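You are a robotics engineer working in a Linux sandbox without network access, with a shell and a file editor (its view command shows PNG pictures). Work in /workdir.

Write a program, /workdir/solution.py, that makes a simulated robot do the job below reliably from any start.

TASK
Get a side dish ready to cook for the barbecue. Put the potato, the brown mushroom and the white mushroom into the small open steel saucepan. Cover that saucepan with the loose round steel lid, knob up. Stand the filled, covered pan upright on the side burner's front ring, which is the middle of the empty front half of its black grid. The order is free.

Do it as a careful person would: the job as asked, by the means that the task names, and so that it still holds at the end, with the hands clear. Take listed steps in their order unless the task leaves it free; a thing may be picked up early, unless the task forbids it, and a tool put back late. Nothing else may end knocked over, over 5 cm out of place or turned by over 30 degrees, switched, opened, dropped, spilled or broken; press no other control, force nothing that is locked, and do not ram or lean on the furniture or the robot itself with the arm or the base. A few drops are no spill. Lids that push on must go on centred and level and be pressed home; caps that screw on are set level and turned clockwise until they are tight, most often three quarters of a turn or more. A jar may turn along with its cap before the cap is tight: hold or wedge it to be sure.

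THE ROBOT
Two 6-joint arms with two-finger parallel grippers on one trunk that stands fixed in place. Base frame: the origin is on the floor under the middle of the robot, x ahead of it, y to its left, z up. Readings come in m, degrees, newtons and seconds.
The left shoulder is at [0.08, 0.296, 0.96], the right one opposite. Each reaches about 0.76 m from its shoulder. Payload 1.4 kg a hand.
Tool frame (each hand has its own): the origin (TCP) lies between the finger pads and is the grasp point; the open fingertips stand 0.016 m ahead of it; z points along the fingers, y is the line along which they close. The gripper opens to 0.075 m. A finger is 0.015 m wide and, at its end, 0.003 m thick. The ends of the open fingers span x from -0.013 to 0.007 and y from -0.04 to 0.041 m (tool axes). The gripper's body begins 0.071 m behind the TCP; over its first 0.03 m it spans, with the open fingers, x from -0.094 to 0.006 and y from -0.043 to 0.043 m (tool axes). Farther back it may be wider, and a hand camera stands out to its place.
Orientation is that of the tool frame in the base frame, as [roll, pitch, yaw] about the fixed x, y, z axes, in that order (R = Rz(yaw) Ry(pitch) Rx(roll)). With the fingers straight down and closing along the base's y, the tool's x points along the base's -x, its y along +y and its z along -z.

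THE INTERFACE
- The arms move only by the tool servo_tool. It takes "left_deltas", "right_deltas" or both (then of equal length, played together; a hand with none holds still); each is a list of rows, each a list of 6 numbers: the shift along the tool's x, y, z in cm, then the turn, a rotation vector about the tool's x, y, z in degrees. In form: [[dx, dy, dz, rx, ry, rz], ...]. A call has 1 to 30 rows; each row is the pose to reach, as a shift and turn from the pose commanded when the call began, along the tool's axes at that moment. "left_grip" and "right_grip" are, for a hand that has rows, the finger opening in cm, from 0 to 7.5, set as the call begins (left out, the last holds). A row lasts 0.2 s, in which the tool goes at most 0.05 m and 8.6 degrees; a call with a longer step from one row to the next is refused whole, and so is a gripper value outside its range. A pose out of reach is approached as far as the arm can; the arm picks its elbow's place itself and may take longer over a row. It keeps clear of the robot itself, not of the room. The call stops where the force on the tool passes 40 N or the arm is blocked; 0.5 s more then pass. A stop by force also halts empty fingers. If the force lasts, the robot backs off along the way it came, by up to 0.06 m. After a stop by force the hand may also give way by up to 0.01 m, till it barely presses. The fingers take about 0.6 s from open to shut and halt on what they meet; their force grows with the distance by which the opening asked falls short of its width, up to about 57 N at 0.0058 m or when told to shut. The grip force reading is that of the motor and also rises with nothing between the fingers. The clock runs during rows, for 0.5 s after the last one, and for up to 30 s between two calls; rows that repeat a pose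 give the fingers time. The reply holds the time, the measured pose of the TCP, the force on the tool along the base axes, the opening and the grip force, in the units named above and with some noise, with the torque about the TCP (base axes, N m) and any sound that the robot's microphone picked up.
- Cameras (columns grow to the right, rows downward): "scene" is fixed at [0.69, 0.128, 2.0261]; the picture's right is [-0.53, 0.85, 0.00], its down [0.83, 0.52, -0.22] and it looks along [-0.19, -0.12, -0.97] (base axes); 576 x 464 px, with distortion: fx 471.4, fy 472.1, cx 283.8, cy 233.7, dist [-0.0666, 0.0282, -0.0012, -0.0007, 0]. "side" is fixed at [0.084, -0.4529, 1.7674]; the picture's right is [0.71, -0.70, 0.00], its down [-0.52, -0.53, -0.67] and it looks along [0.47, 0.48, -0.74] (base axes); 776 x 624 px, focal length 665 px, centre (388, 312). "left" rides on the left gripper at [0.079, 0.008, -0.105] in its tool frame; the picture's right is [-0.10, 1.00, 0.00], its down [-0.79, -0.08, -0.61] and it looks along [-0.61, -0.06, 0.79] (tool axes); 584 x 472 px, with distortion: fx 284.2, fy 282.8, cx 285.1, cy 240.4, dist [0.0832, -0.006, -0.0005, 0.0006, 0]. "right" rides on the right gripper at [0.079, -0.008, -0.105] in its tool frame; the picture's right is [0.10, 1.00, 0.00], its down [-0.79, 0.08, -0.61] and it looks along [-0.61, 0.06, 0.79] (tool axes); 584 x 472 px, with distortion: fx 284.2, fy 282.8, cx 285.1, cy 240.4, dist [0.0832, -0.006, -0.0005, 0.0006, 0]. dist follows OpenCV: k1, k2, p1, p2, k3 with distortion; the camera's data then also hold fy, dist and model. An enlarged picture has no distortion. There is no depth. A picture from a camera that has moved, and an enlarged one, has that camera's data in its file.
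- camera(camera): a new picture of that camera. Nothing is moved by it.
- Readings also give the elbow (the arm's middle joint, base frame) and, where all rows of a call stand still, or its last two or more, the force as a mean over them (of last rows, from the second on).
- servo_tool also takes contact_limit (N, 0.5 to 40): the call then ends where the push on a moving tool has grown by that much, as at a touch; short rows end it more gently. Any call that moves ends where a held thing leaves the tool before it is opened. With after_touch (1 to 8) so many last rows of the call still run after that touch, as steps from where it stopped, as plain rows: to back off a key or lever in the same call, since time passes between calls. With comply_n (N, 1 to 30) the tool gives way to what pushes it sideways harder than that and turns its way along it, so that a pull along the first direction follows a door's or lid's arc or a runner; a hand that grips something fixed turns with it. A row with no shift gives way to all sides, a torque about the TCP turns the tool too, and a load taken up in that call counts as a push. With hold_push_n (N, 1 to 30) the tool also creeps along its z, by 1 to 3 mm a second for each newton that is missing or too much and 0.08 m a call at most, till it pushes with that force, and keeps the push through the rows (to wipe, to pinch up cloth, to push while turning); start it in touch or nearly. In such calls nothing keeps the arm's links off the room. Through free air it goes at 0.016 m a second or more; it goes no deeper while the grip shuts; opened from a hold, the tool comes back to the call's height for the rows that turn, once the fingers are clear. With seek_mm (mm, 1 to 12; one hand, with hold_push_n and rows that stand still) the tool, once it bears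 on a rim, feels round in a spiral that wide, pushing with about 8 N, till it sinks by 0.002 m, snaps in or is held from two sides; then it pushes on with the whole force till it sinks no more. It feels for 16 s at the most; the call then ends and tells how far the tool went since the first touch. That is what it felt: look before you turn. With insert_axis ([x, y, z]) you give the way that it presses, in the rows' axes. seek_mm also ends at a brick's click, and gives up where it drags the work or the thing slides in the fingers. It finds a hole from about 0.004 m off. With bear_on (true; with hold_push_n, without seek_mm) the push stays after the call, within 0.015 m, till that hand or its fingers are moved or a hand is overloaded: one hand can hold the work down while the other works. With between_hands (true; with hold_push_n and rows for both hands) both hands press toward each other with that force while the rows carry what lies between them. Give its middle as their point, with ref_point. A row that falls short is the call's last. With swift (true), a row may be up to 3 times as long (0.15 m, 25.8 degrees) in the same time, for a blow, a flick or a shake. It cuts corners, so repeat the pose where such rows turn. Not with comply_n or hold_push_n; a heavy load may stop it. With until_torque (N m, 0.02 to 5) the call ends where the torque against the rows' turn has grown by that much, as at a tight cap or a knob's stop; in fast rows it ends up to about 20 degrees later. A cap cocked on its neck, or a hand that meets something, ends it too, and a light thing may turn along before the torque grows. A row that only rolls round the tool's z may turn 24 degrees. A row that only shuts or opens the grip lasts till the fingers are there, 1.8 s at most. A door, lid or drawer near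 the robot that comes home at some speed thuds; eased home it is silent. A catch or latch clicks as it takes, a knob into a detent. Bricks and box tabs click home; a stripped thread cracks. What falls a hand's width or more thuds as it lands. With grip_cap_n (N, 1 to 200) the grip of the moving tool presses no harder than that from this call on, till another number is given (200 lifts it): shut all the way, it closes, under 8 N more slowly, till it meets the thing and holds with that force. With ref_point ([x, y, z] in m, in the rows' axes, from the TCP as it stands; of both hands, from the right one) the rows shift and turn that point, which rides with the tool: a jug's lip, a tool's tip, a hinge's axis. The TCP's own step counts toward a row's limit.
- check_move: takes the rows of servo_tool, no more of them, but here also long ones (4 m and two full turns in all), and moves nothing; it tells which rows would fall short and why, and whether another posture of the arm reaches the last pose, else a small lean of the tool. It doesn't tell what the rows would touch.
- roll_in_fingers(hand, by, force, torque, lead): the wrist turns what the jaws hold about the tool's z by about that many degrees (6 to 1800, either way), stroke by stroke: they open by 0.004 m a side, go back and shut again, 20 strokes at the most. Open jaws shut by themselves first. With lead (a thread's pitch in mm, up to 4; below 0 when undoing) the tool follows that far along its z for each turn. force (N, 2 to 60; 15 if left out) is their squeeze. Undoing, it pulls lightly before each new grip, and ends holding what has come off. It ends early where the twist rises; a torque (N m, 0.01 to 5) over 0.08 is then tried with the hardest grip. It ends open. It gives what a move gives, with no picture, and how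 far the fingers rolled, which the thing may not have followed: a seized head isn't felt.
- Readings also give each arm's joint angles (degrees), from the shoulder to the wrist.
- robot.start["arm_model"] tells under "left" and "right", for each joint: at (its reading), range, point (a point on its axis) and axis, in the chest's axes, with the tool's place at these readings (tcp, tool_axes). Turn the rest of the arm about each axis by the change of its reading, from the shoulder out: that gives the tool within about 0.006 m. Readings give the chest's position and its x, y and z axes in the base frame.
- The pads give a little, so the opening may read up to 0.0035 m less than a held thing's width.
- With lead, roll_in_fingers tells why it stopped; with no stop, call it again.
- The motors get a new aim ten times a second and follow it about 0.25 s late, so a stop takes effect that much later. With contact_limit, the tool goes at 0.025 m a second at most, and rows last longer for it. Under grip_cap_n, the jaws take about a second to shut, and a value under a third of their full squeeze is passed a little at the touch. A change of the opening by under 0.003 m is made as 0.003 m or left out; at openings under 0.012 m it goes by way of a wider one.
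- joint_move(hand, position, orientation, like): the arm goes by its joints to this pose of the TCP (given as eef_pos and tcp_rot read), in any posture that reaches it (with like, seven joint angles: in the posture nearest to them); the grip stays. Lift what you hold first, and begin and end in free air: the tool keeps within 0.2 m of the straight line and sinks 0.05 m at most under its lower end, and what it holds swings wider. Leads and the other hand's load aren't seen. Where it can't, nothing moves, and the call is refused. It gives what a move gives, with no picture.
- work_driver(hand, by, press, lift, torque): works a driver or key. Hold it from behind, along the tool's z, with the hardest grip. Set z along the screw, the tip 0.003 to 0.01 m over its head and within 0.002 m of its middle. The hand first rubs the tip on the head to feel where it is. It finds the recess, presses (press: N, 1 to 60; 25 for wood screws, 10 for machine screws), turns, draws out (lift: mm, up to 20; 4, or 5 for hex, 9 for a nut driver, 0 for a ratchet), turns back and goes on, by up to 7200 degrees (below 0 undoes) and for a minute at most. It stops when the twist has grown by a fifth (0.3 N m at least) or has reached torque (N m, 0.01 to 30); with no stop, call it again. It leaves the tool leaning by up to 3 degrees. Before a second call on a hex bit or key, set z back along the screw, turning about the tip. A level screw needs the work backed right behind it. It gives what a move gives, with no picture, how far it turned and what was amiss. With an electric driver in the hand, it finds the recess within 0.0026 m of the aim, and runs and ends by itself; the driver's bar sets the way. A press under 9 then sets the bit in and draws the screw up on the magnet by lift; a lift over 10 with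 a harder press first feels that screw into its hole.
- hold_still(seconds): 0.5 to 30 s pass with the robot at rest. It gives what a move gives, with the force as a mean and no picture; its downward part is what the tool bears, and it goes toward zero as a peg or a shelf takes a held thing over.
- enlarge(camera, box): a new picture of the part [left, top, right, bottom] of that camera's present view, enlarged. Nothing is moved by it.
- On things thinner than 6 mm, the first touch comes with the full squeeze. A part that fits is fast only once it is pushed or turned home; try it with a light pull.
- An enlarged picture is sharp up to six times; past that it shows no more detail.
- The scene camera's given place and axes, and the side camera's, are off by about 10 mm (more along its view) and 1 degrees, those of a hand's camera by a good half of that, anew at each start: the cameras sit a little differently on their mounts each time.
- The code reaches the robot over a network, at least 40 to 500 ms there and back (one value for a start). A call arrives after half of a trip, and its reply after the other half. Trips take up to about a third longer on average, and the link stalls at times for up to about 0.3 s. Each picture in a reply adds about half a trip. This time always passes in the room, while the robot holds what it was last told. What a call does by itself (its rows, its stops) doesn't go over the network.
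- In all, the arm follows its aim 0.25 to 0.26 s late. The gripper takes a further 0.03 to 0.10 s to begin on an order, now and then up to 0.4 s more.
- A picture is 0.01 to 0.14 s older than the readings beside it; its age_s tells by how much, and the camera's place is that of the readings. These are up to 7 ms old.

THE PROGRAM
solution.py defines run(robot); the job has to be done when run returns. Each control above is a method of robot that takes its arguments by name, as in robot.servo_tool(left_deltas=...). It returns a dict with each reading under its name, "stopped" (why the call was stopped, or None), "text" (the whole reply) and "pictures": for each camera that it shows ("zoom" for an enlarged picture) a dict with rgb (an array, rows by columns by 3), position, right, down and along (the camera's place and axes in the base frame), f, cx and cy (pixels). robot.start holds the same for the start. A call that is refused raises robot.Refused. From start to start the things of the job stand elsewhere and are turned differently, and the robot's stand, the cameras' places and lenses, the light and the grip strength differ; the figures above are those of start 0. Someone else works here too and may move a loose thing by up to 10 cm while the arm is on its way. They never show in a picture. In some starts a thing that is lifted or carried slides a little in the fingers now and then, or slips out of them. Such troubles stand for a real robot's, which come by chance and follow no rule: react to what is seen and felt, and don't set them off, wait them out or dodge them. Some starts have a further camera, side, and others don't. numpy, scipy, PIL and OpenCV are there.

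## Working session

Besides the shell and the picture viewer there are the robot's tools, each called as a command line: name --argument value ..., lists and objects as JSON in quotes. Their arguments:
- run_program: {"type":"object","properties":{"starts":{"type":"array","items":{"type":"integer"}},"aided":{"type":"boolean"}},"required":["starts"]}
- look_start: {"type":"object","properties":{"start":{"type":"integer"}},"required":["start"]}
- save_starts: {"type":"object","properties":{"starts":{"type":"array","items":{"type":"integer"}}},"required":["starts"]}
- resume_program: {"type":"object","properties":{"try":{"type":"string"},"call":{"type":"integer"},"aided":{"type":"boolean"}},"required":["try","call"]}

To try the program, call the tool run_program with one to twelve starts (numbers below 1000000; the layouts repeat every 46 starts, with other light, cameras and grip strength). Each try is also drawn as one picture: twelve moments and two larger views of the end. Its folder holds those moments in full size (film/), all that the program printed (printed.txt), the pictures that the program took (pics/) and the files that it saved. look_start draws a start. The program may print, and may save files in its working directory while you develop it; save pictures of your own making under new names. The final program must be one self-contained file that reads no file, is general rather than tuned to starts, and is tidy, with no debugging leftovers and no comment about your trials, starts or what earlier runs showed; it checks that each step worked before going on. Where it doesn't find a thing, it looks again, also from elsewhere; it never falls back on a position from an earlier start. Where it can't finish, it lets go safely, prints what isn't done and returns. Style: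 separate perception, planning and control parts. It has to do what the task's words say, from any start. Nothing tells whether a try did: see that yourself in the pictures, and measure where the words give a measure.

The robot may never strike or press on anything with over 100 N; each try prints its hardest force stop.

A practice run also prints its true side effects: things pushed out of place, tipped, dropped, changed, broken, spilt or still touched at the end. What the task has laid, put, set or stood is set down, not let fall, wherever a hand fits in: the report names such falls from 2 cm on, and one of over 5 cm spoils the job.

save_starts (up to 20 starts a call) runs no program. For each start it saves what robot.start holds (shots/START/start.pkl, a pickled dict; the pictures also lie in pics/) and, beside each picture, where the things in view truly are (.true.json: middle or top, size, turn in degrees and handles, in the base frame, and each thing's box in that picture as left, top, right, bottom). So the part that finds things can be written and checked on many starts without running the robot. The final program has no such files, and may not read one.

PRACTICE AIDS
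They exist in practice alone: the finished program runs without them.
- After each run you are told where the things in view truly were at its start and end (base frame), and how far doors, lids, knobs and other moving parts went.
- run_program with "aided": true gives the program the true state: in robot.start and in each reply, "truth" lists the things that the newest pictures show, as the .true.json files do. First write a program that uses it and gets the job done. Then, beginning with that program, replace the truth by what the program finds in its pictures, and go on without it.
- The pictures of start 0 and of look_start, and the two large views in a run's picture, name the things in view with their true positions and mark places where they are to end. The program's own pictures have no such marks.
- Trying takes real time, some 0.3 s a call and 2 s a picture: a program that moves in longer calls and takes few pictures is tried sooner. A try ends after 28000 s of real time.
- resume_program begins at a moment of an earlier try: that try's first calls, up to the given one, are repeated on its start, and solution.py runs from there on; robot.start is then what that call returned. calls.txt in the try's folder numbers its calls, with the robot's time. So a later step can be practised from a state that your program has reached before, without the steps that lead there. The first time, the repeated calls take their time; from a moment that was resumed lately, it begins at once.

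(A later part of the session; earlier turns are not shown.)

```bash
cd /workdir; ls; ls dev runs; wc -l src/*.py; cat src/a_geometry.py
```

```text
dev
pics
runs
shots
solution.py
src
start0
dev:
__pycache__
build.py
cal10.pkl
err1.py
err2.py
fing0.py
fing1.py
fit0.py
fit1.py
kin0.py
lib.py
meas1.py
meas2.py
montage.py
ortho.py
pl0.py
pl1.py
sol.py
stiff.py
table.py
trace.py
util.py
wrap.py

runs:
003_start15
004_start10
005_start10
006_start10
007_start22
008_start0
009_start0
  153 src/a_geometry.py
  323 src/b_shapes.py
  182 src/c_vision.py
  115 src/d_world.py
  207 src/e_planning.py
   84 src/f_control.py
   85 src/g_job.py
 1149 total
"""Fill a saucepan with a potato and two mushrooms, cover it, and stand it on the side burner.

The file has five parts: geometry, shapes, perception, planning and control; the job is at the end.
Lengths are in metres, angles in radians, and a pose is a 4 x 4 matrix in the robot's base frame.
"""
import copy
import functools

import cv2
import numpy as np
from scipy.spatial.transform import Rotation

MM = 1e-3
DEG = np.pi / 180
UP = np.array([0.0, 0.0, 1.0])
HANDS = ("left", "right")


class Trouble(Exception):
    """A step could not be done."""


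# ----------------------------------------------------------------------------------------------
# Geometry and kinematics
# ----------------------------------------------------------------------------------------------

def norm(vectors):
    return np.sqrt(np.sum(np.square(vectors), axis=-1))


def unit(vectors):
    return vectors / (norm(vectors)[..., None] + 1e-12)


def wrap(angle):
    return (angle + np.pi) % (2 * np.pi) - np.pi


def resampled(rows, stops):
    """Rows at fractional indices."""
    return np.column_stack([np.interp(stops, np.arange(len(rows)), column) for column in rows.T])


def shift(x, y, z):
    """Pose(s) that only translate."""
    offsets = np.stack(np.broadcast_arrays(x, y, z), axis=-1)
    pose = np.zeros(offsets.shape[:-1] + (4, 4)) + np.eye(4)
    pose[..., :3, 3] = offsets
    return pose


def turn(axis, angle):
    """Pose(s) that only rotate about "x", "y" or "z"."""
    i, j = {"x": (1, 2), "y": (2, 0), "z": (0, 1)}[axis]
    pose = np.zeros(np.shape(angle) + (4, 4)) + np.eye(4)
    pose[..., i, i] = pose[..., j, j] = np.cos(angle)
    pose[..., j, i] = np.sin(angle)
    pose[..., i, j] = -np.sin(angle)
    return pose


def inverse(pose):
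    return np.linalg.inv(pose)


def carry(pose, points):
    """Points (n, 3) as moved by one pose or by a stack of poses."""
    return points @ np.swapaxes(pose[..., :3, :3], -1, -2) + pose[..., None, :3, 3]


def nudged(pose, change):
    """The pose shifted by change[:3] and turned about its own origin by change[3:], in base axes."""
    result = pose.copy()
    result[:3, 3] += change[:3]
    result[:3, :3] = Rotation.from_rotvec(change[3:]).as_matrix() @ pose[:3, :3]
    return result


def change_between(start, end):
    """The change with which nudged() leads from start to end."""
    rotation = Rotation.from_matrix(end[:3, :3] @ start[:3, :3].T).as_rotvec()
    return np.concatenate([end[:3, 3] - start[:3, 3], rotation])


def between(start, end, fractions):
    """Poses on the straight way from start to end, for one pair or for stacks; fractions is the first axis."""
    rotation = Rotation.from_matrix(end[..., :3, :3] @ np.swapaxes(start[..., :3, :3], -1, -2)).as_rotvec()
    poses = []
    for fraction in fractions:
        pose = start + fraction * (end - start)
        pose[..., :3, :3] = Rotation.from_rotvec(fraction * rotation).as_matrix() @ start[..., :3, :3]
        poses.append(pose)
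    return np.array(poses)


def raised(pose, height):
    return shift(0, 0, height) @ pose


def heading(pose):
    return np.arctan2(pose[..., 1, 0], pose[..., 0, 0])


def lean(pose):
    return np.arccos(np.clip(pose[..., 2, 2], -1, 1))


def tool_turn(yaw, tilt, roll):
    """The fingers point down and forward along yaw, tilted from the vertical and rolled about their axis."""
    return turn("z", yaw) @ turn("y", np.pi - tilt) @ turn("z", roll)


ARM_BASE = {"left": np.array([0.06, 0.3, 0.96]), "right": np.array([0.06, -0.3, 0.96])}
SHOULDER_OFFSET, UPPER_ARM, WRIST_LINK = 0.02, 0.264, 0.074
FOREARM = np.array([-0.06, 0.0, 0.245])
WRIST_TO_TCP = np.array([0.044, 0.0, 0.1662])
JOINT_LOW = np.array([-140, -60, 14, -88, -88, -118]) * DEG
JOINT_HIGH = np.array([140, 118, 175, 88, 88, 118]) * DEG


def link_frames(hand, joints):
    """The frame after each of the six joints, and the tool's frame."""
    q = np.moveaxis(joints, -1, 0)
    steps = [shift(*ARM_BASE[hand]) @ turn("z", q[0]), shift(SHOULDER_OFFSET, 0, 0) @ turn("y", q[1]),
             shift(0, 0, UPPER_ARM) @ turn("y", q[2]), shift(*FOREARM) @ turn("y", q[3]),
             shift(0, 0, WRIST_LINK) @ turn("x", -q[4]), turn("z", q[5]), shift(*WRIST_TO_TCP)]
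    frames = steps[:1]
    for step in steps[1:]:
        frames.append(frames[-1] @ step)
    return frames


def forward(hand, joints):
    return link_frames(hand, joints)[-1]


def solve_joints(hand, pose):
    """Elbow-up joint angles for tool pose(s), and the room (m) that is left to the arm's limits."""
    wrist = pose[..., :3, 3] - pose[..., :3, :3] @ WRIST_TO_TCP - ARM_BASE[hand]
    azimuth = np.arctan2(wrist[..., 1], wrist[..., 0])
    local = turn("z", -azimuth) @ pose
    pitch = (np.arctan2(local[..., 0, 2], local[..., 2, 2]) + 0.5 * np.pi) % (2 * np.pi) - 0.5 * np.pi
    out = norm(wrist[..., :2]) - SHOULDER_OFFSET - WRIST_LINK * np.sin(pitch)
    height = wrist[..., 2] - WRIST_LINK * np.cos(pitch)
    span, forearm = np.hypot(out, height), norm(FOREARM)
    bend = np.arccos(np.clip((span ** 2 - UPPER_ARM ** 2 - forearm ** 2) / (2 * UPPER_ARM * forearm), -1, 1))
    shoulder = np.arctan2(out, height) - np.arctan2(forearm * np.sin(bend), UPPER_ARM + forearm * np.cos(bend))
    elbow = bend - np.arctan2(FOREARM[0], FOREARM[2])
    joints = np.stack([azimuth, shoulder, elbow, pitch - shoulder - elbow,
                       np.arcsin(np.clip(local[..., 1, 2], -1, 1)),
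                       np.arctan2(local[..., 1, 0], local[..., 1, 1])], axis=-1)
    to_limits = np.minimum(joints - JOINT_LOW, JOINT_HIGH - joints).min(axis=-1)
    return joints, np.minimum(0.12 * to_limits, UPPER_ARM + forearm - span)
```

```bash
cd /workdir; cat src/b_shapes.py
```

```text
# ----------------------------------------------------------------------------------------------
# Shapes: the outline that a camera sees, and the distance that a hand must keep
# ----------------------------------------------------------------------------------------------

COUNTER = 0.92
ANY_EDGE, BROWN_INSIDE, DARK_INSIDE, BRIGHT_INSIDE = range(4)


def edge(points, tangents, outward, eye, cue):
    """Outline rows: a point, its outward normal across the line of sight, and the kind of edge."""
    normals = unit(np.cross(tangents, points - eye))
    normals *= np.where(np.sum(normals * outward, axis=-1) < 0, -1, 1)[:, None]
    return np.column_stack([points, normals, np.full(len(points), cue)])


def spokes(count, start=0.0, end=2 * np.pi):
    angles = start + (np.arange(count) + 0.5) / count * (end - start)
    return np.column_stack([np.cos(angles), np.sin(angles), np.zeros(count)])


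def ring_points(radius, height, count):
    return radius * spokes(count) + height * UP


def line_points(corners, spacing):
    """Evenly spaced points along a broken line."""
    corners = np.asarray(corners, float)
    along = np.concatenate([[0], np.cumsum(norm(np.diff(corners, axis=0)))])
    stops = np.linspace(0, along[-1], int(np.ceil(along[-1] / spacing)) + 1)
    return np.column_stack([np.interp(stops, along, corners[:, k]) for k in range(3)])


def ring_edge(radius, height, eye, count, cue=ANY_EDGE, facing=0.0, half_arc=np.pi):
    """A level circle about the z axis, or an arc of it that is centred `facing` from the eye's side."""
    middle = np.arctan2(eye[1], eye[0]) + facing
    rays = spokes(count, middle - half_arc, middle + half_arc)
    return edge(radius * rays + height * UP, np.cross(UP, rays), rays, eye, cue)


def line_edge(start, end, outward, eye, count, cue=ANY_EDGE):
    start, end = np.asarray(start, float), np.asarray(end, float)
    points = start + (np.arange(count)[:, None] + 0.5) / count * (end - start)
    return edge(points, end - start, outward, eye, cue)


def tube_edge(start, end, half_width, half_height, eye, count):
    """Both flanks of a tube with an oval section."""
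    rows = line_edge(start, end, UP, eye, count)
    scale = np.array([half_height, half_width, half_height])
    flank = np.zeros_like(rows)
    flank[:, :3] = scale * unit(scale * rows[:, 3:6])
    return np.vstack([rows + flank, rows * [1, 1, 1, -1, -1, -1, 1] - flank])


def convex_edge(surface, eye, count, cue):
    """The silhouette of a convex body that is given by dense surface points."""
    sight = unit(surface.mean(axis=0) - eye)
    across = unit(np.cross(sight, [0.3, 0.5, 0.1] + UP))
    rays = spokes(count)[:, :2] @ np.array([across, np.cross(sight, across)])
    flat = (surface - eye) / ((surface - eye) @ sight)[:, None]
    return edge(surface[np.argmax(flat @ rays.T, axis=0)], np.cross(sight, rays), rays, eye, cue)


def sphere_points(count):
    height = 1 - (2 * np.arange(count) + 1) / count
    angle = np.arange(count) * np.pi * (3 - np.sqrt(5))
    radius = np.sqrt(1 - height ** 2)
    return np.column_stack([radius * np.cos(angle), radius * np.sin(angle), height])


def box_distance(*excess):
    """Distance to a box or a cylinder, from how far a point lies beyond each pair of its faces."""
    outside = np.sqrt(sum(np.maximum(e, 0) ** 2 for e in excess))
    return outside + np.minimum(functools.reduce(np.maximum, excess), 0)


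def segment_distance(points, start, end):
    along = np.clip((points - start) @ (end - start) / np.sum((end - start) ** 2), 0, 1)
    return norm(points - start - along[..., None] * (end - start))


class Thing:
    """A rigid thing. Subclasses give, in its own frame, local_outline, local_distance and a hull."""
    rest_height = 0.0
    stays_level = False

    def __init__(self, name, pose=None):
        self.name, self.pose = name, pose

    def at(self, pose):
        other = copy.copy(self)
        other.pose = pose
        return other

    def resting(self, x, y, yaw=0.0, floor=COUNTER):
        return self.at(shift(x, y, floor + self.rest_height) @ turn("z", yaw))

    @property
    def position(self):
        return self.pose[:3, 3]

    @property
    def extent(self):
        return norm(self.hull).max()

    def to_local(self, points):
        return (points - self.position) @ self.pose[:3, :3]

    def distance(self, points):
        return self.local_distance(self.to_local(points))


class Vegetable(Thing):
    """A rounded body about its middle; a squareness over 2 makes it boxier than an ellipsoid."""

    def __init__(self, name, radii, squareness, rest_height, cue):
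        super().__init__(name)
        self.radii, self.squareness = np.array(radii) * MM, squareness
        self.rest_height, self.cue = rest_height * MM, cue
        self.surface, self.hull = self.surface_points(2500), self.surface_points(70)
        self.hull = np.vstack([self.hull, ring_points(0.008, -self.rest_height, 4)])
        self.width = 2 * self.radii[1]

    def grip_points(self, along):
        return (2 * along[:, None] - 1) * [self.radii[0] - self.radii[1], 0, 0]

    def grip_cost(self, tools):
        """Fingers that close on a slant make a round body roll in them."""
        return (tools[:, 2, 1] / 0.45) ** 2 + (tools[:, 0, 3] / 0.025) ** 2

    def gauge(self, scaled):
        length, girth = np.abs(scaled[..., 0]), norm(scaled[..., 1:])
        return (length ** self.squareness + girth ** self.squareness) ** (1 / self.squareness) + 1e-9

    def surface_points(self, count):
        rays = sphere_points(count)
        return rays / self.gauge(rays)[:, None] * self.radii

    def local_outline(self, eye):
        return convex_edge(self.surface, eye, 48, self.cue)

    def local_distance(self, points):
        scaled = points / self.radii
        gauge, girth = self.gauge(scaled), norm(scaled[..., 1:]) + 1e-9
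        lengthwise = (np.abs(scaled[..., 0]) / gauge) ** (self.squareness - 1) / self.radii[0]
        crosswise = (girth / gauge) ** (self.squareness - 1) * norm(scaled[..., 1:] / self.radii[1:]) / girth
        return (gauge - 1) / (np.hypot(lengthwise, crosswise) + 1e-9)


class Pan(Thing):
    """The saucepan: its origin is under the middle of its base and its handle runs along x."""
    RIM, WALL, BORE, HEIGHT, FLOOR = 72 * MM, 69 * MM, 67 * MM, 86 * MM, 3 * MM
    HANDLE = np.array([[69, 0, 70], [150, 0, 108], [255, 0, 127]]) * MM
    HANDLE_WIDTH, HANDLE_THICKNESS = 16 * MM, 10 * MM
    hull = np.vstack([ring_points(WALL, 0, 20), ring_points(RIM, HEIGHT, 20), [[0, 0, HEIGHT + 0.04]],
                      line_points(HANDLE, 0.02)])
    width, stays_level = HANDLE_WIDTH, True

    def grip_points(self, along):
        return resampled(self.HANDLE, 0.2 + 0.7 * along)

    def grip_cost(self, tools):
        """The fingers should close on the handle's flat faces, near the pan."""
        lengthwise = unit(self.HANDLE[1] - self.HANDLE[0])
        askew = np.sum(np.square(tools[:, :3, 1] @ np.array([lengthwise, [0, 1, 0]]).T / [0.1, 0.25]), axis=1)
        return askew + ((tools[:, 0, 3] - 0.08) / 0.06) ** 2

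    def local_outline(self, eye):
        root, bend, end = self.HANDLE
        section = self.HANDLE_WIDTH / 2, self.HANDLE_THICKNESS / 2
        rows = [ring_edge(self.RIM, self.HEIGHT - MM, eye, 64),
                tube_edge(0.8 * root + 0.2 * bend, bend, *section, eye, 8), tube_edge(bend, end, *section, eye, 10)]
        if norm(eye[:2]) > 0.6 * abs(eye[2]) + self.RIM:
            flank = np.arccos(self.WALL / norm(eye[:2]))
            rows.append(ring_edge(self.WALL - 3 * MM, 1.5 * MM, eye, 16, half_arc=0.7 * flank))
            for ray in spokes(2, -2 * flank, 2 * flank) @ turn("z", np.arctan2(eye[1], eye[0]))[:3, :3].T:
                rows.append(line_edge(self.WALL * ray + 0.012 * UP, self.WALL * ray + 0.075 * UP, ray, eye, 8))
        return np.vstack(rows)

    def body_distance(self, points):
        radius, height = norm(points[..., :2]), points[..., 2]
        wall = box_distance(np.abs(radius - (self.BORE + self.RIM) / 2) - (self.RIM - self.BORE) / 2,
                            np.abs(height - self.HEIGHT / 2) - self.HEIGHT / 2)
        return np.minimum(wall, box_distance(radius - self.WALL, np.abs(height) - self.FLOOR))

    def handle_distance(self, points):
        parts = [segment_distance(points, *self.HANDLE[k:k + 2]) for k in (0, 1)]
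        return np.minimum(*parts) - self.HANDLE_WIDTH / 2

    def local_distance(self, points):
        return np.minimum(self.body_distance(points), self.handle_distance(points))


class Lid(Thing):
    """The lid: its origin is under the middle of the flange on which it stands."""
    RIM, RIM_HEIGHT, FLANGE, DOME = 74 * MM, 5 * MM, 66 * MM, 18 * MM
    KNOB, KNOB_HEIGHT, KNOB_THICKNESS, STEM = 14 * MM, 34 * MM, 10 * MM, 6 * MM
    hull = np.vstack([ring_points(RIM, RIM_HEIGHT, 24), ring_points(FLANGE, 0, 24), [[0, 0, 0], [0, 0, 0.039]]])
    knob_surface = np.vstack([ring_points(14 * MM, 31 * MM, 40), ring_points(14 * MM, 36 * MM, 40),
                              ring_points(11.5 * MM, 38.5 * MM, 40), ring_points(11 * MM, 29 * MM, 40)])
    width, stays_level = 2 * KNOB, True

    def grip_points(self, along):
        return np.tile(self.KNOB_HEIGHT * UP, (len(along), 1))

    def grip_cost(self, tools):
        return (tools[:, 2, 1] / 0.25) ** 2

    def local_outline(self, eye):
        hidden_by_dome = abs(eye[2]) < 0.4 * norm(eye[:2])
        return np.vstack([ring_edge(self.RIM, self.RIM_HEIGHT, eye, 56, half_arc=1.8 if hidden_by_dome else np.pi),
                          convex_edge(self.knob_surface, eye, 16, ANY_EDGE)])

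    def dome_distance(self, points):
        radius, height = norm(points[..., :2]), points[..., 2]
        top = self.DOME - (self.DOME - self.RIM_HEIGHT - MM) * np.minimum(radius / self.RIM, 1) ** 2
        return box_distance(radius - self.RIM, np.maximum(height - top, -height))

    def knob_distance(self, points):
        return box_distance(norm(points[..., :2]) - self.KNOB,
                            np.abs(points[..., 2] - self.KNOB_HEIGHT) - self.KNOB_THICKNESS / 2)

    def local_distance(self, points):
        return np.minimum(self.dome_distance(points), self.knob_distance(points))


class Burner(Thing):
    """The side burner in its counter: the origin is the middle of the grid's top and x runs to its back."""
    rest_height = 28 * MM
    CROSS_BARS = np.linspace(-0.28, 0.28, 13)
    LONG_BARS = np.array([-0.15, -0.075, 0.075, 0.15])
    BAR = 8 * MM
    FRONT_RING = np.array([-0.172, -0.008, 0.0])
    COUNTER_EDGE = -0.31
    extent = np.inf

    def local_outline(self, eye):
        """Both flanks of the bars of the grid's front half."""
        rows = []
        for side in (-1, 1):
            flank = side * self.BAR / 2
            rows += [line_edge([x + flank, -0.15, 0], [x + flank, 0.15, 0], [side, 0, 0], eye, 8, BRIGHT_INSIDE)
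                     for x in self.CROSS_BARS[:7]]
            rows += [line_edge([-0.28, y + flank, 0], [0, y + flank, 0], [0, side, 0], eye, 6, BRIGHT_INSIDE)
                     for y in self.LONG_BARS]
        return np.vstack(rows)

    def local_distance(self, points):
        """To the grid, its steel frame, the counter, the control panel, the rear half and the grill."""
        x, y, z = np.moveaxis(points, -1, 0)
        return np.minimum.reduce([box_distance(-0.286 - x, np.abs(y) - 0.156, z),
                                  box_distance(-0.32 - x, np.abs(y) - 0.195, z + 0.02),
                                  box_distance(self.COUNTER_EDGE - x, z + self.rest_height),
                                  box_distance(-0.42 - x, np.abs(y) - 0.2, z + 0.085),
                                  box_distance(0.04 - x, -0.1 - y, z - 0.17),
                                  np.maximum(0.53 * (x + 0.35) - 0.85 * (y - 0.32), -0.5 - x)])


def make_things():
    things = [Pan("saucepan"), Lid("lid"), Burner("side burner"),
              Vegetable("potato", (45, 31.5, 26.5), 2.6, 26.5, BROWN_INSIDE),
              Vegetable("brown mushroom", (24.7, 24.7, 18), 2.0, 26, BROWN_INSIDE),
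              Vegetable("white mushroom", (24.7, 24.7, 18), 2.0, 26, ANY_EDGE)]
    return {thing.name: thing for thing in things}


class Gripper:
    """The hand in its tool frame. A finger's y is counted outward from its inner face."""
    WIDE = 0.075
    FRONT_RIDGE = np.array([[6.5, 3, 16], [6.5, 7.9, -11], [6.5, 23.5, -48], [6.5, 23.5, -62]]) * MM
    BACK_RIDGE = np.array([[-2.5, 0, 16], [-18, 0.4, 0], [-37, 1.8, -20], [-55, 3.7, -35], [-73, 0, -45],
                           [-92, 0, -50], [-92, 0, -66]]) * MM
    CAMERA = np.array([86, 0, -114]) * MM

    @classmethod
    @functools.lru_cache()
    def finger_points(cls, opening):
        """Points along the edges of both fingers."""
        thickness = np.interp(-cls.BACK_RIDGE[:, 2], -cls.FRONT_RIDGE[:, 2], cls.FRONT_RIDGE[:, 1])
        outer_back = cls.BACK_RIDGE * [1, 0, 1] + thickness[:, None] * [0, 1, 0]
        pad = np.array([[6.5, 0, 16], [6.5, 0, 2], [6.5, 0, -12], [6.5, 0, -30], [-3, 0, 16], [-3, 0, 4],
                        [-3, 0, -8], [-11, 0, 7], [-17, 0, -2], [-15, 0, -16], [-28, 0, -12]]) * MM
        finger = np.vstack([line_points(cls.FRONT_RIDGE, 9 * MM), line_points(outer_back[:6], 16 * MM), pad])
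        finger[:, 1] += opening / 2
        return np.vstack([finger, finger * [1, -1, 1]])

    @classmethod
    @functools.lru_cache()
    def body_balls(cls):
        """Centres and radii of balls that outline the gripper's body, its camera and the wrist."""
        frame = np.array([[0, -39, -64], [0, 39, -64], [-86, 39, -64], [-86, -39, -64], [0, -39, -64]]) * MM
        parts = [(line_points(frame, 18 * MM), 9 * MM), (line_points(frame[:2] - 0.02 * UP, 20 * MM), 9 * MM),
                 (line_points([[0, 0, -0.116], cls.CAMERA], 15 * MM), 12 * MM), (cls.CAMERA[None], 22 * MM),
                 (line_points([[-0.044, 0, -0.11], [-0.044, 0, -0.19]], 30 * MM), 33 * MM)]
        return np.vstack([p for p, _ in parts]), np.concatenate([np.full(len(p), r) for p, r in parts])

    @classmethod
    def finger_outline(cls, opening, eye):
        rows = []
        for side in (-1, 1):
            front, back = ((ridge + [0, opening / 2, 0]) * [1, side, 1] for ridge in (cls.FRONT_RIDGE, cls.BACK_RIDGE))
            rows += [line_edge(front[k], front[k + 1], [0, side, 0], eye, 10, DARK_INSIDE) for k in (0, 1)]
            rows += [line_edge(back[k], back[k + 1], [0, -side, 0], eye, 5, DARK_INSIDE) for k in (0, 1, 2)]
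            rows.append(line_edge(front[0], front[0] - [0, side * 2 * MM, 0], UP, eye, 3, DARK_INSIDE))
        return np.vstack(rows)

    @classmethod
    def convex_parts(cls, opening):
        finger = np.vstack([cls.FRONT_RIDGE, cls.BACK_RIDGE, cls.FRONT_RIDGE * [1, 0, 1],
                            [[-0.092, 0.0235, -0.05], [-0.092, 0.0235, -0.066]]]) + [0, opening / 2, 0]
        body = np.array([[x, y, z] for x in (6, -92) for y in (-45, 45) for z in (-56, -85)]) * MM
        return [finger, finger * [1, -1, 1], body]


def arm_balls(hand, joints):
    """Centres (..., n, 3) and radii of balls that outline the forearm and the wrist."""
    frames = link_frames(hand, joints)
    parts = [carry(frames[2], np.linspace(0, 1, 6)[:, None] * UP * FOREARM[2] + [FOREARM[0], 0, 0]),
             carry(frames[4], np.array([[-0.055, 0, 0], [0, 0, 0]]))]
    centres = np.concatenate(parts, axis=-2)
    return centres, np.full(centres.shape[-2], 0.045)
```

```bash
cd /workdir; cat src/c_vision.py src/d_world.py
```

```text
# ----------------------------------------------------------------------------------------------
# Perception: pictures and outline fitting
# ----------------------------------------------------------------------------------------------

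class Picture:
    """A camera picture with two channels that light hardly changes: log brightness and brownness."""

    def __init__(self, data):
        self.pose = shift(*data["position"])
        self.pose[:3, :3] = Rotation.from_matrix(np.array([data[k] for k in ("right", "down", "along")]).T).as_matrix()
        self.focal = np.array([data["f"], data.get("fy") or data["f"]])
        self.centre = np.array([data["cx"], data["cy"]]) - 0.5
        self.distortion = data.get("dist")
        self.rgb = np.asarray(data["rgb"])
        self.size = np.array(self.rgb.shape[1::-1])
        smooth = cv2.GaussianBlur(self.rgb.astype(np.float32), (0, 0), 0.8) + 12
        self.channels = np.dstack([np.log(smooth.mean(axis=2)), np.log(smooth[..., 0] / smooth[..., 2])])
        self.hidden = np.zeros(self.rgb.shape[:2], np.uint8)

    def pixels(self, seen):
        """Pixels of points that are given in the camera's frame."""
        flat = np.clip(seen[..., :2] / np.maximum(seen[..., 2:], 1e-3), -2, 2)
        if self.distortion is not None:
            k1, k2, p1, p2, k3 = self.distortion
            x, y = flat[..., 0], flat[..., 1]
            r2 = x * x + y * y
            gain = 1 + r2 * (k1 + r2 * (k2 + r2 * k3))
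            flat = np.stack([x * gain + 2 * p1 * x * y + p2 * (r2 + 2 * x * x),
                             y * gain + p1 * (r2 + 2 * y * y) + 2 * p2 * x * y], axis=-1)
        return flat * self.focal + self.centre

    def project(self, points):
        return self.pixels((points - self.pose[:3, 3]) @ self.pose[:3, :3])

    def sample(self, image, pixels):
        pixels = pixels.astype(np.float32)
        return cv2.remap(image, pixels[..., 0], pixels[..., 1], cv2.INTER_LINEAR, borderMode=cv2.BORDER_REPLICATE)

    def shows(self, pixels):
        inside = np.all((pixels > 3) & (pixels < self.size - 4), axis=-1)
        x, y = np.moveaxis(np.clip(pixels, 0, self.size - 1).astype(int), -1, 0)
        return inside & (self.hidden[y, x] == 0)

    def hide(self, pixels, margin):
        hull = cv2.convexHull(np.round(pixels).astype(np.int32))
        cv2.fillConvexPoly(self.hidden, hull, 1)
        cv2.polylines(self.hidden, [hull], True, 1, 2 * margin + 1)

    def nearest_edges(self, pixels, normals, cues, reach):
        """For each outline point the offset along its normal to the likeliest edge, and a trust in it."""
        offsets = np.arange(-reach - 1, reach + 1.01, 0.5)
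        line = pixels[:, None] + normals[:, None] * offsets[:, None]
        tangents = normals[:, None, ::-1] * [1, -1]
        profile = np.mean([self.sample(self.channels, line + k * tangents) for k in (-1.5, 0, 1.5)], axis=0)
        strength = edge_strength(profile[:, 4:] - profile[:, :-4], cues[:, None])
        offsets, rows = offsets[2:-2], np.arange(len(pixels))
        peaks = (strength[:, 1:-1] >= strength[:, 2:]) & (strength[:, 1:-1] >= strength[:, :-2])
        merit = peaks * np.sqrt(np.minimum(strength[:, 1:-1], 0.4)) * np.exp(-0.7 * (offsets[1:-1] / reach) ** 2)
        best = np.argmax(merit, axis=1) + 1
        before, peak, after = (strength[rows, best + k] for k in (-1, 0, 1))
        fraction = np.clip((after - before) / (2 * (2 * peak - before - after) + 1e-6), -0.5, 0.5)
        trust = np.clip((peak - 0.025) / 0.08, 0, 1) * (merit.max(axis=1) > 0)
        return offsets[best] + 0.5 * fraction, trust

    def likely_offsets(self, pixels, normals, cues, reach, count):
        """The few shifts of the whole outline, within reach, that put most of it onto edges."""
        blurred = cv2.GaussianBlur(self.channels, (0, 0), 1.5)
        slopes = [cv2.Sobel(blurred, -1, *axis) / 2 for axis in ((1, 0), (0, 1))]
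        steps = np.arange(-(reach // 2), reach // 2 + 1) * 2
        grid = np.stack(np.meshgrid(steps, steps), axis=-1)
        score = np.zeros(grid.shape[:2], np.float32)
        for pixel, (nx, ny), cue in zip(pixels, normals, cues):
            gx, gy = (self.sample(slope, pixel + grid) for slope in slopes)
            across, along = edge_strength(gx * nx + gy * ny, cue), norm(gx * ny - gy * nx)
            score += self.shows(pixel + grid) * np.maximum(across - along, 0) / (across + along + 0.06)
        peaks = np.argwhere(score >= cv2.dilate(score, np.ones((5, 5))))
        peaks = peaks[np.argsort(-score[tuple(peaks.T)])[:count]]
        return grid[tuple(peaks.T)]


def edge_strength(step, cues):
    """How well a step in both channels, from inside to outside, suits each kind of edge."""
    brighter, browner = step[..., 0], step[..., 1]
    kinds = [np.hypot(brighter, 1.5 * browner), -1.5 * browner, brighter, -brighter]
    return np.maximum(np.choose(np.asarray(cues, int), kinds), 0)


class OutlineFit:
    """Gauss-Newton fit of parameters with a Gaussian prior, so that outlines fall on a picture's edges.

    placing(parameters) gives each thing's pose in the camera's frame.
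    """

    def __init__(self, picture, things, placing, mean, covariance):
        self.picture, self.things, self.placing = picture, things, placing
        self.mean, self.covariance, self.precision = mean, covariance, np.linalg.inv(covariance)

    def outlines(self, parameters):
        """Each thing's outline in its own frame, without the parts that other things cover."""
        placed = [thing.at(pose) for thing, pose in zip(self.things, self.placing(parameters))]
        outlines = []
        for thing in placed:
            rows = thing.local_outline(thing.to_local(np.zeros(3)))
            points = carry(thing.pose, rows[:, :3])
            sight = points[:, None] - unit(points)[:, None] * np.arange(0.004, 0.2, 0.004)[:, None]
            free = points[:, 2] > 0.04
            for other in placed:
                if other is not thing and not isinstance(other, Burner):
                    free &= other.distance(sight).min(axis=1) > 1.5 * MM
            outlines.append(rows[free])
        return outlines

    def pixels(self, parameters, outlines):
        poses = self.placing(parameters)
        return self.picture.pixels(np.vstack([carry(pose, rows[:, :3]) for pose, rows in zip(poses, outlines)]))

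    def linearise(self, parameters):
        """Pixels, their normals, edge kinds, owners and the pixels' derivative by the parameters."""
        outlines = self.outlines(parameters)
        pixels = self.pixels(parameters, outlines)
        normals = np.vstack([rows[:, 3:6] @ pose[:2, :3].T for pose, rows in zip(self.placing(parameters), outlines)])
        owners = np.repeat(np.arange(len(outlines)), [len(rows) for rows in outlines])
        slopes = np.stack([(self.pixels(parameters + step, outlines) - pixels) / 1e-5
                           for step in 1e-5 * np.eye(len(parameters))], axis=-1)
        return pixels, unit(normals), np.vstack(outlines)[:, 6], owners, slopes

    def refine(self, parameters, reaches):
        """Returns a score, the fitted parameters, their covariance and each thing's share on edges."""
        for reach in reaches:
            pixels, normals, cues, owners, slopes = self.linearise(parameters)
            if len(pixels) == 0:
                return Fit(0.0, self.mean, self.covariance, np.zeros(len(self.things)), np.zeros(len(self.things)))
            offsets, trust = self.picture.nearest_edges(pixels, normals, cues, reach)
            shown = self.picture.shows(pixels)
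            rows, step = np.einsum("nk,nkp->np", normals, slopes), np.zeros(len(parameters))
            tolerance = 0.4 + reach / 6
            for softness in (3, 2, 1, 1):
                weights = shown * trust / (1 + ((offsets - rows @ step) / (softness * tolerance)) ** 2)
                weights /= (2.5 * tolerance) ** 2
                precision = self.precision + rows.T * weights @ rows
                pull = rows.T @ (weights * offsets) + self.precision @ (self.mean - parameters)
                step = np.linalg.solve(precision, pull)
            parameters = parameters + step
        agreed = shown * trust * np.exp(-0.5 * ((offsets - rows @ step) / 1.2) ** 2)
        seen = np.bincount(owners, shown, len(self.things))
        surprise = (parameters - self.mean) @ self.precision @ (parameters - self.mean)
        return Fit(agreed.sum() - surprise, parameters, np.linalg.inv(precision), seen,
                   np.bincount(owners, agreed, len(self.things)) / np.maximum(seen, 8))

    def search(self, tries=4, start=None):
        """The best fit from a start (the prior's mean) and from the likeliest shifts of its outlines."""
        starts = [self.mean if start is None else start]
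        pixels, normals, cues, _, slopes = self.linearise(starts[0])
        shown = self.picture.shows(pixels)
        if shown.sum() >= 8:
            drift = slopes[shown].mean(axis=0)
            spread = drift @ self.covariance @ drift.T
            reach = int(np.clip(3.5 * np.sqrt(spread.diagonal().max()), 6, 120))
            gain = self.covariance @ drift.T @ np.linalg.inv(spread + 0.01 * np.eye(2))
            offsets = self.picture.likely_offsets(pixels[shown], normals[shown], cues[shown], reach, tries)
            starts += [starts[0] + gain @ offset for offset in offsets]
        rough = max((self.refine(start, (10, 8, 6, 4)) for start in starts), key=lambda fit: fit.score)
        return self.refine(rough.parameters, (4, 3, 3))


class Fit:
    def __init__(self, score, parameters, covariance, seen, support):
        self.score, self.parameters, self.covariance = score, parameters, covariance
        self.seen, self.support = seen, support


class Fingers(Thing):
    """The two fingers, as a thing whose outline the hand's own camera can fit."""

    def __init__(self, opening):
        super().__init__("fingers")
        self.opening = opening

    def local_outline(self, eye):
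        return Gripper.finger_outline(self.opening, eye)


# ----------------------------------------------------------------------------------------------
# Perception: where the things and the hands are
# ----------------------------------------------------------------------------------------------

def spread(across, height, tip, spin):
    """Standard deviations of a pose, given in millimetres and degrees."""
    return np.array([across * MM, across * MM, height * MM, tip * DEG, tip * DEG, spin * DEG])


class Belief:
    """The joint covariance of six error terms for each camera, arm and thing."""

    def __init__(self, names):
        self.slots = {name: 6 * k + np.arange(6) for k, name in enumerate(names)}
        self.covariance = np.eye(6 * len(names))

    def rows(self, names):
        return np.concatenate([self.slots[name] for name in names])

    def of(self, names):
        return self.covariance[np.ix_(self.rows(names), self.rows(names))]

    def loosen(self, name, deviations):
        self.covariance[self.slots[name], self.slots[name]] += np.square(deviations)

    def reset(self, name, deviations):
        self.covariance[self.slots[name]] = self.covariance[:, self.slots[name]] = 0
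        self.loosen(name, deviations)

    def absorb(self, names, fit):
        """Takes in a fit of some errors and returns what follows from it for all of them."""
        prior = self.of(names)
        gain = np.linalg.solve(prior, self.covariance[self.rows(names)]).T
        self.covariance -= gain @ (prior - fit.covariance) @ gain.T
        changes = gain @ fit.parameters
        return {name: changes[slot] for name, slot in self.slots.items()}


class World:
    """The best estimate of the things' poses, of the arms' joint errors and of the cameras' mounts."""
    JOINT_ERROR = np.array([0.8, 1.0, 1.2, 1.5, 1.5, 1.2]) * DEG
    JOINT_PLAY = np.array([0.35, 0.3, 0.35, 0.5, 0.5, 0.5]) * DEG

    def __init__(self, robot, arms):
        self.robot, self.arms, self.things = robot, arms, make_things()
        self.belief = Belief(["scene", *HANDS, *self.things])
        self.belief.reset("scene", spread(10, 16, 0.8, 0.8))
        self.scene_error = np.zeros(6)
        self.mounts, self.last_joints = {}, {}
        for hand in HANDS:
            self.belief.reset(hand, self.JOINT_ERROR)

    def __getitem__(self, name):
        for arm in self.arms.values():
            if arm.load == name:
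                return self.things[name].at(arm.pose @ arm.grip)
        return self.things[name]

    def put(self, name, pose, deviations):
        self.things[name] = self.things[name].at(pose)
        self.belief.reset(name, deviations)

    def obstacles(self, *without):
        held = [arm.load for arm in self.arms.values()]
        return [thing for name, thing in self.things.items()
                if thing.pose is not None and name not in held and name not in without]

    def take(self, camera):
        return Picture(self.robot.camera(camera=camera)["pictures"][camera])

    def apply(self, changes):
        self.scene_error += changes["scene"]
        for name, thing in self.things.items():
            if thing.pose is not None:
                self.things[name] = thing.at(nudged(thing.pose, changes[name]))
        for hand, arm in self.arms.items():
            arm.offsets = arm.offsets + changes[hand]
            if arm.load:
                arm.grip = nudged(arm.grip, changes[arm.load])

    def calibrate_mount(self, hand, picture):
        """Finds the camera's true place on the hand from the outline of the fingers."""
        arm = self.arms[hand]
        nominal = inverse(arm.reading) @ picture.pose
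        fitter = OutlineFit(picture, [Fingers(arm.opening)], lambda change: [inverse(nudged(nominal, change))],
                            np.zeros(6), np.diag(spread(5, 5, 0.5, 0.5) ** 2))
        along = np.r_[nominal[:3, 2], 0, 0, 0]
        fit = max((fitter.search(start=depth * MM * along) for depth in (-10, 0, 10)), key=lambda fit: fit.score)
        if fit.support[0] > self.mounts.get(hand, (None, 0))[1]:
            self.mounts[hand] = nudged(nominal, fit.parameters), fit.support[0]
        return self.mounts[hand][1]

    def look(self, hand, names):
        """Corrects hand and things by a picture of the hand's camera; returns each thing's share on edges."""
        arm, picture = self.arms[hand], self.take(hand)
        mount = self.mounts[hand][0]
        for part in Gripper.convex_parts(arm.opening):
            picture.hide(picture.pixels(carry(inverse(mount), part)), 4)
        travel = np.abs(arm.joints - self.last_joints.get(hand, 0)).max()
        self.last_joints[hand] = arm.joints
        self.belief.loosen(hand, self.JOINT_PLAY * np.clip(travel / (15 * DEG), 0.5, 1.3))

        def placing(errors):
            errors = errors.reshape(-1, 6)
            tool = forward(hand, arm.joints + arm.offsets + errors[0])
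            eye = inverse(tool @ mount)
            return [eye @ (tool @ nudged(arm.grip, error) if name == arm.load else nudged(self[name].pose, error))
                    for name, error in zip(names, errors[1:])]

        fit = OutlineFit(picture, [self.things[name] for name in names], placing, np.zeros(6 + 6 * len(names)),
                         self.belief.of([hand, *names])).search()
        self.apply(self.belief.absorb([hand, *names], fit))
        return dict(zip(names, fit.support))
```

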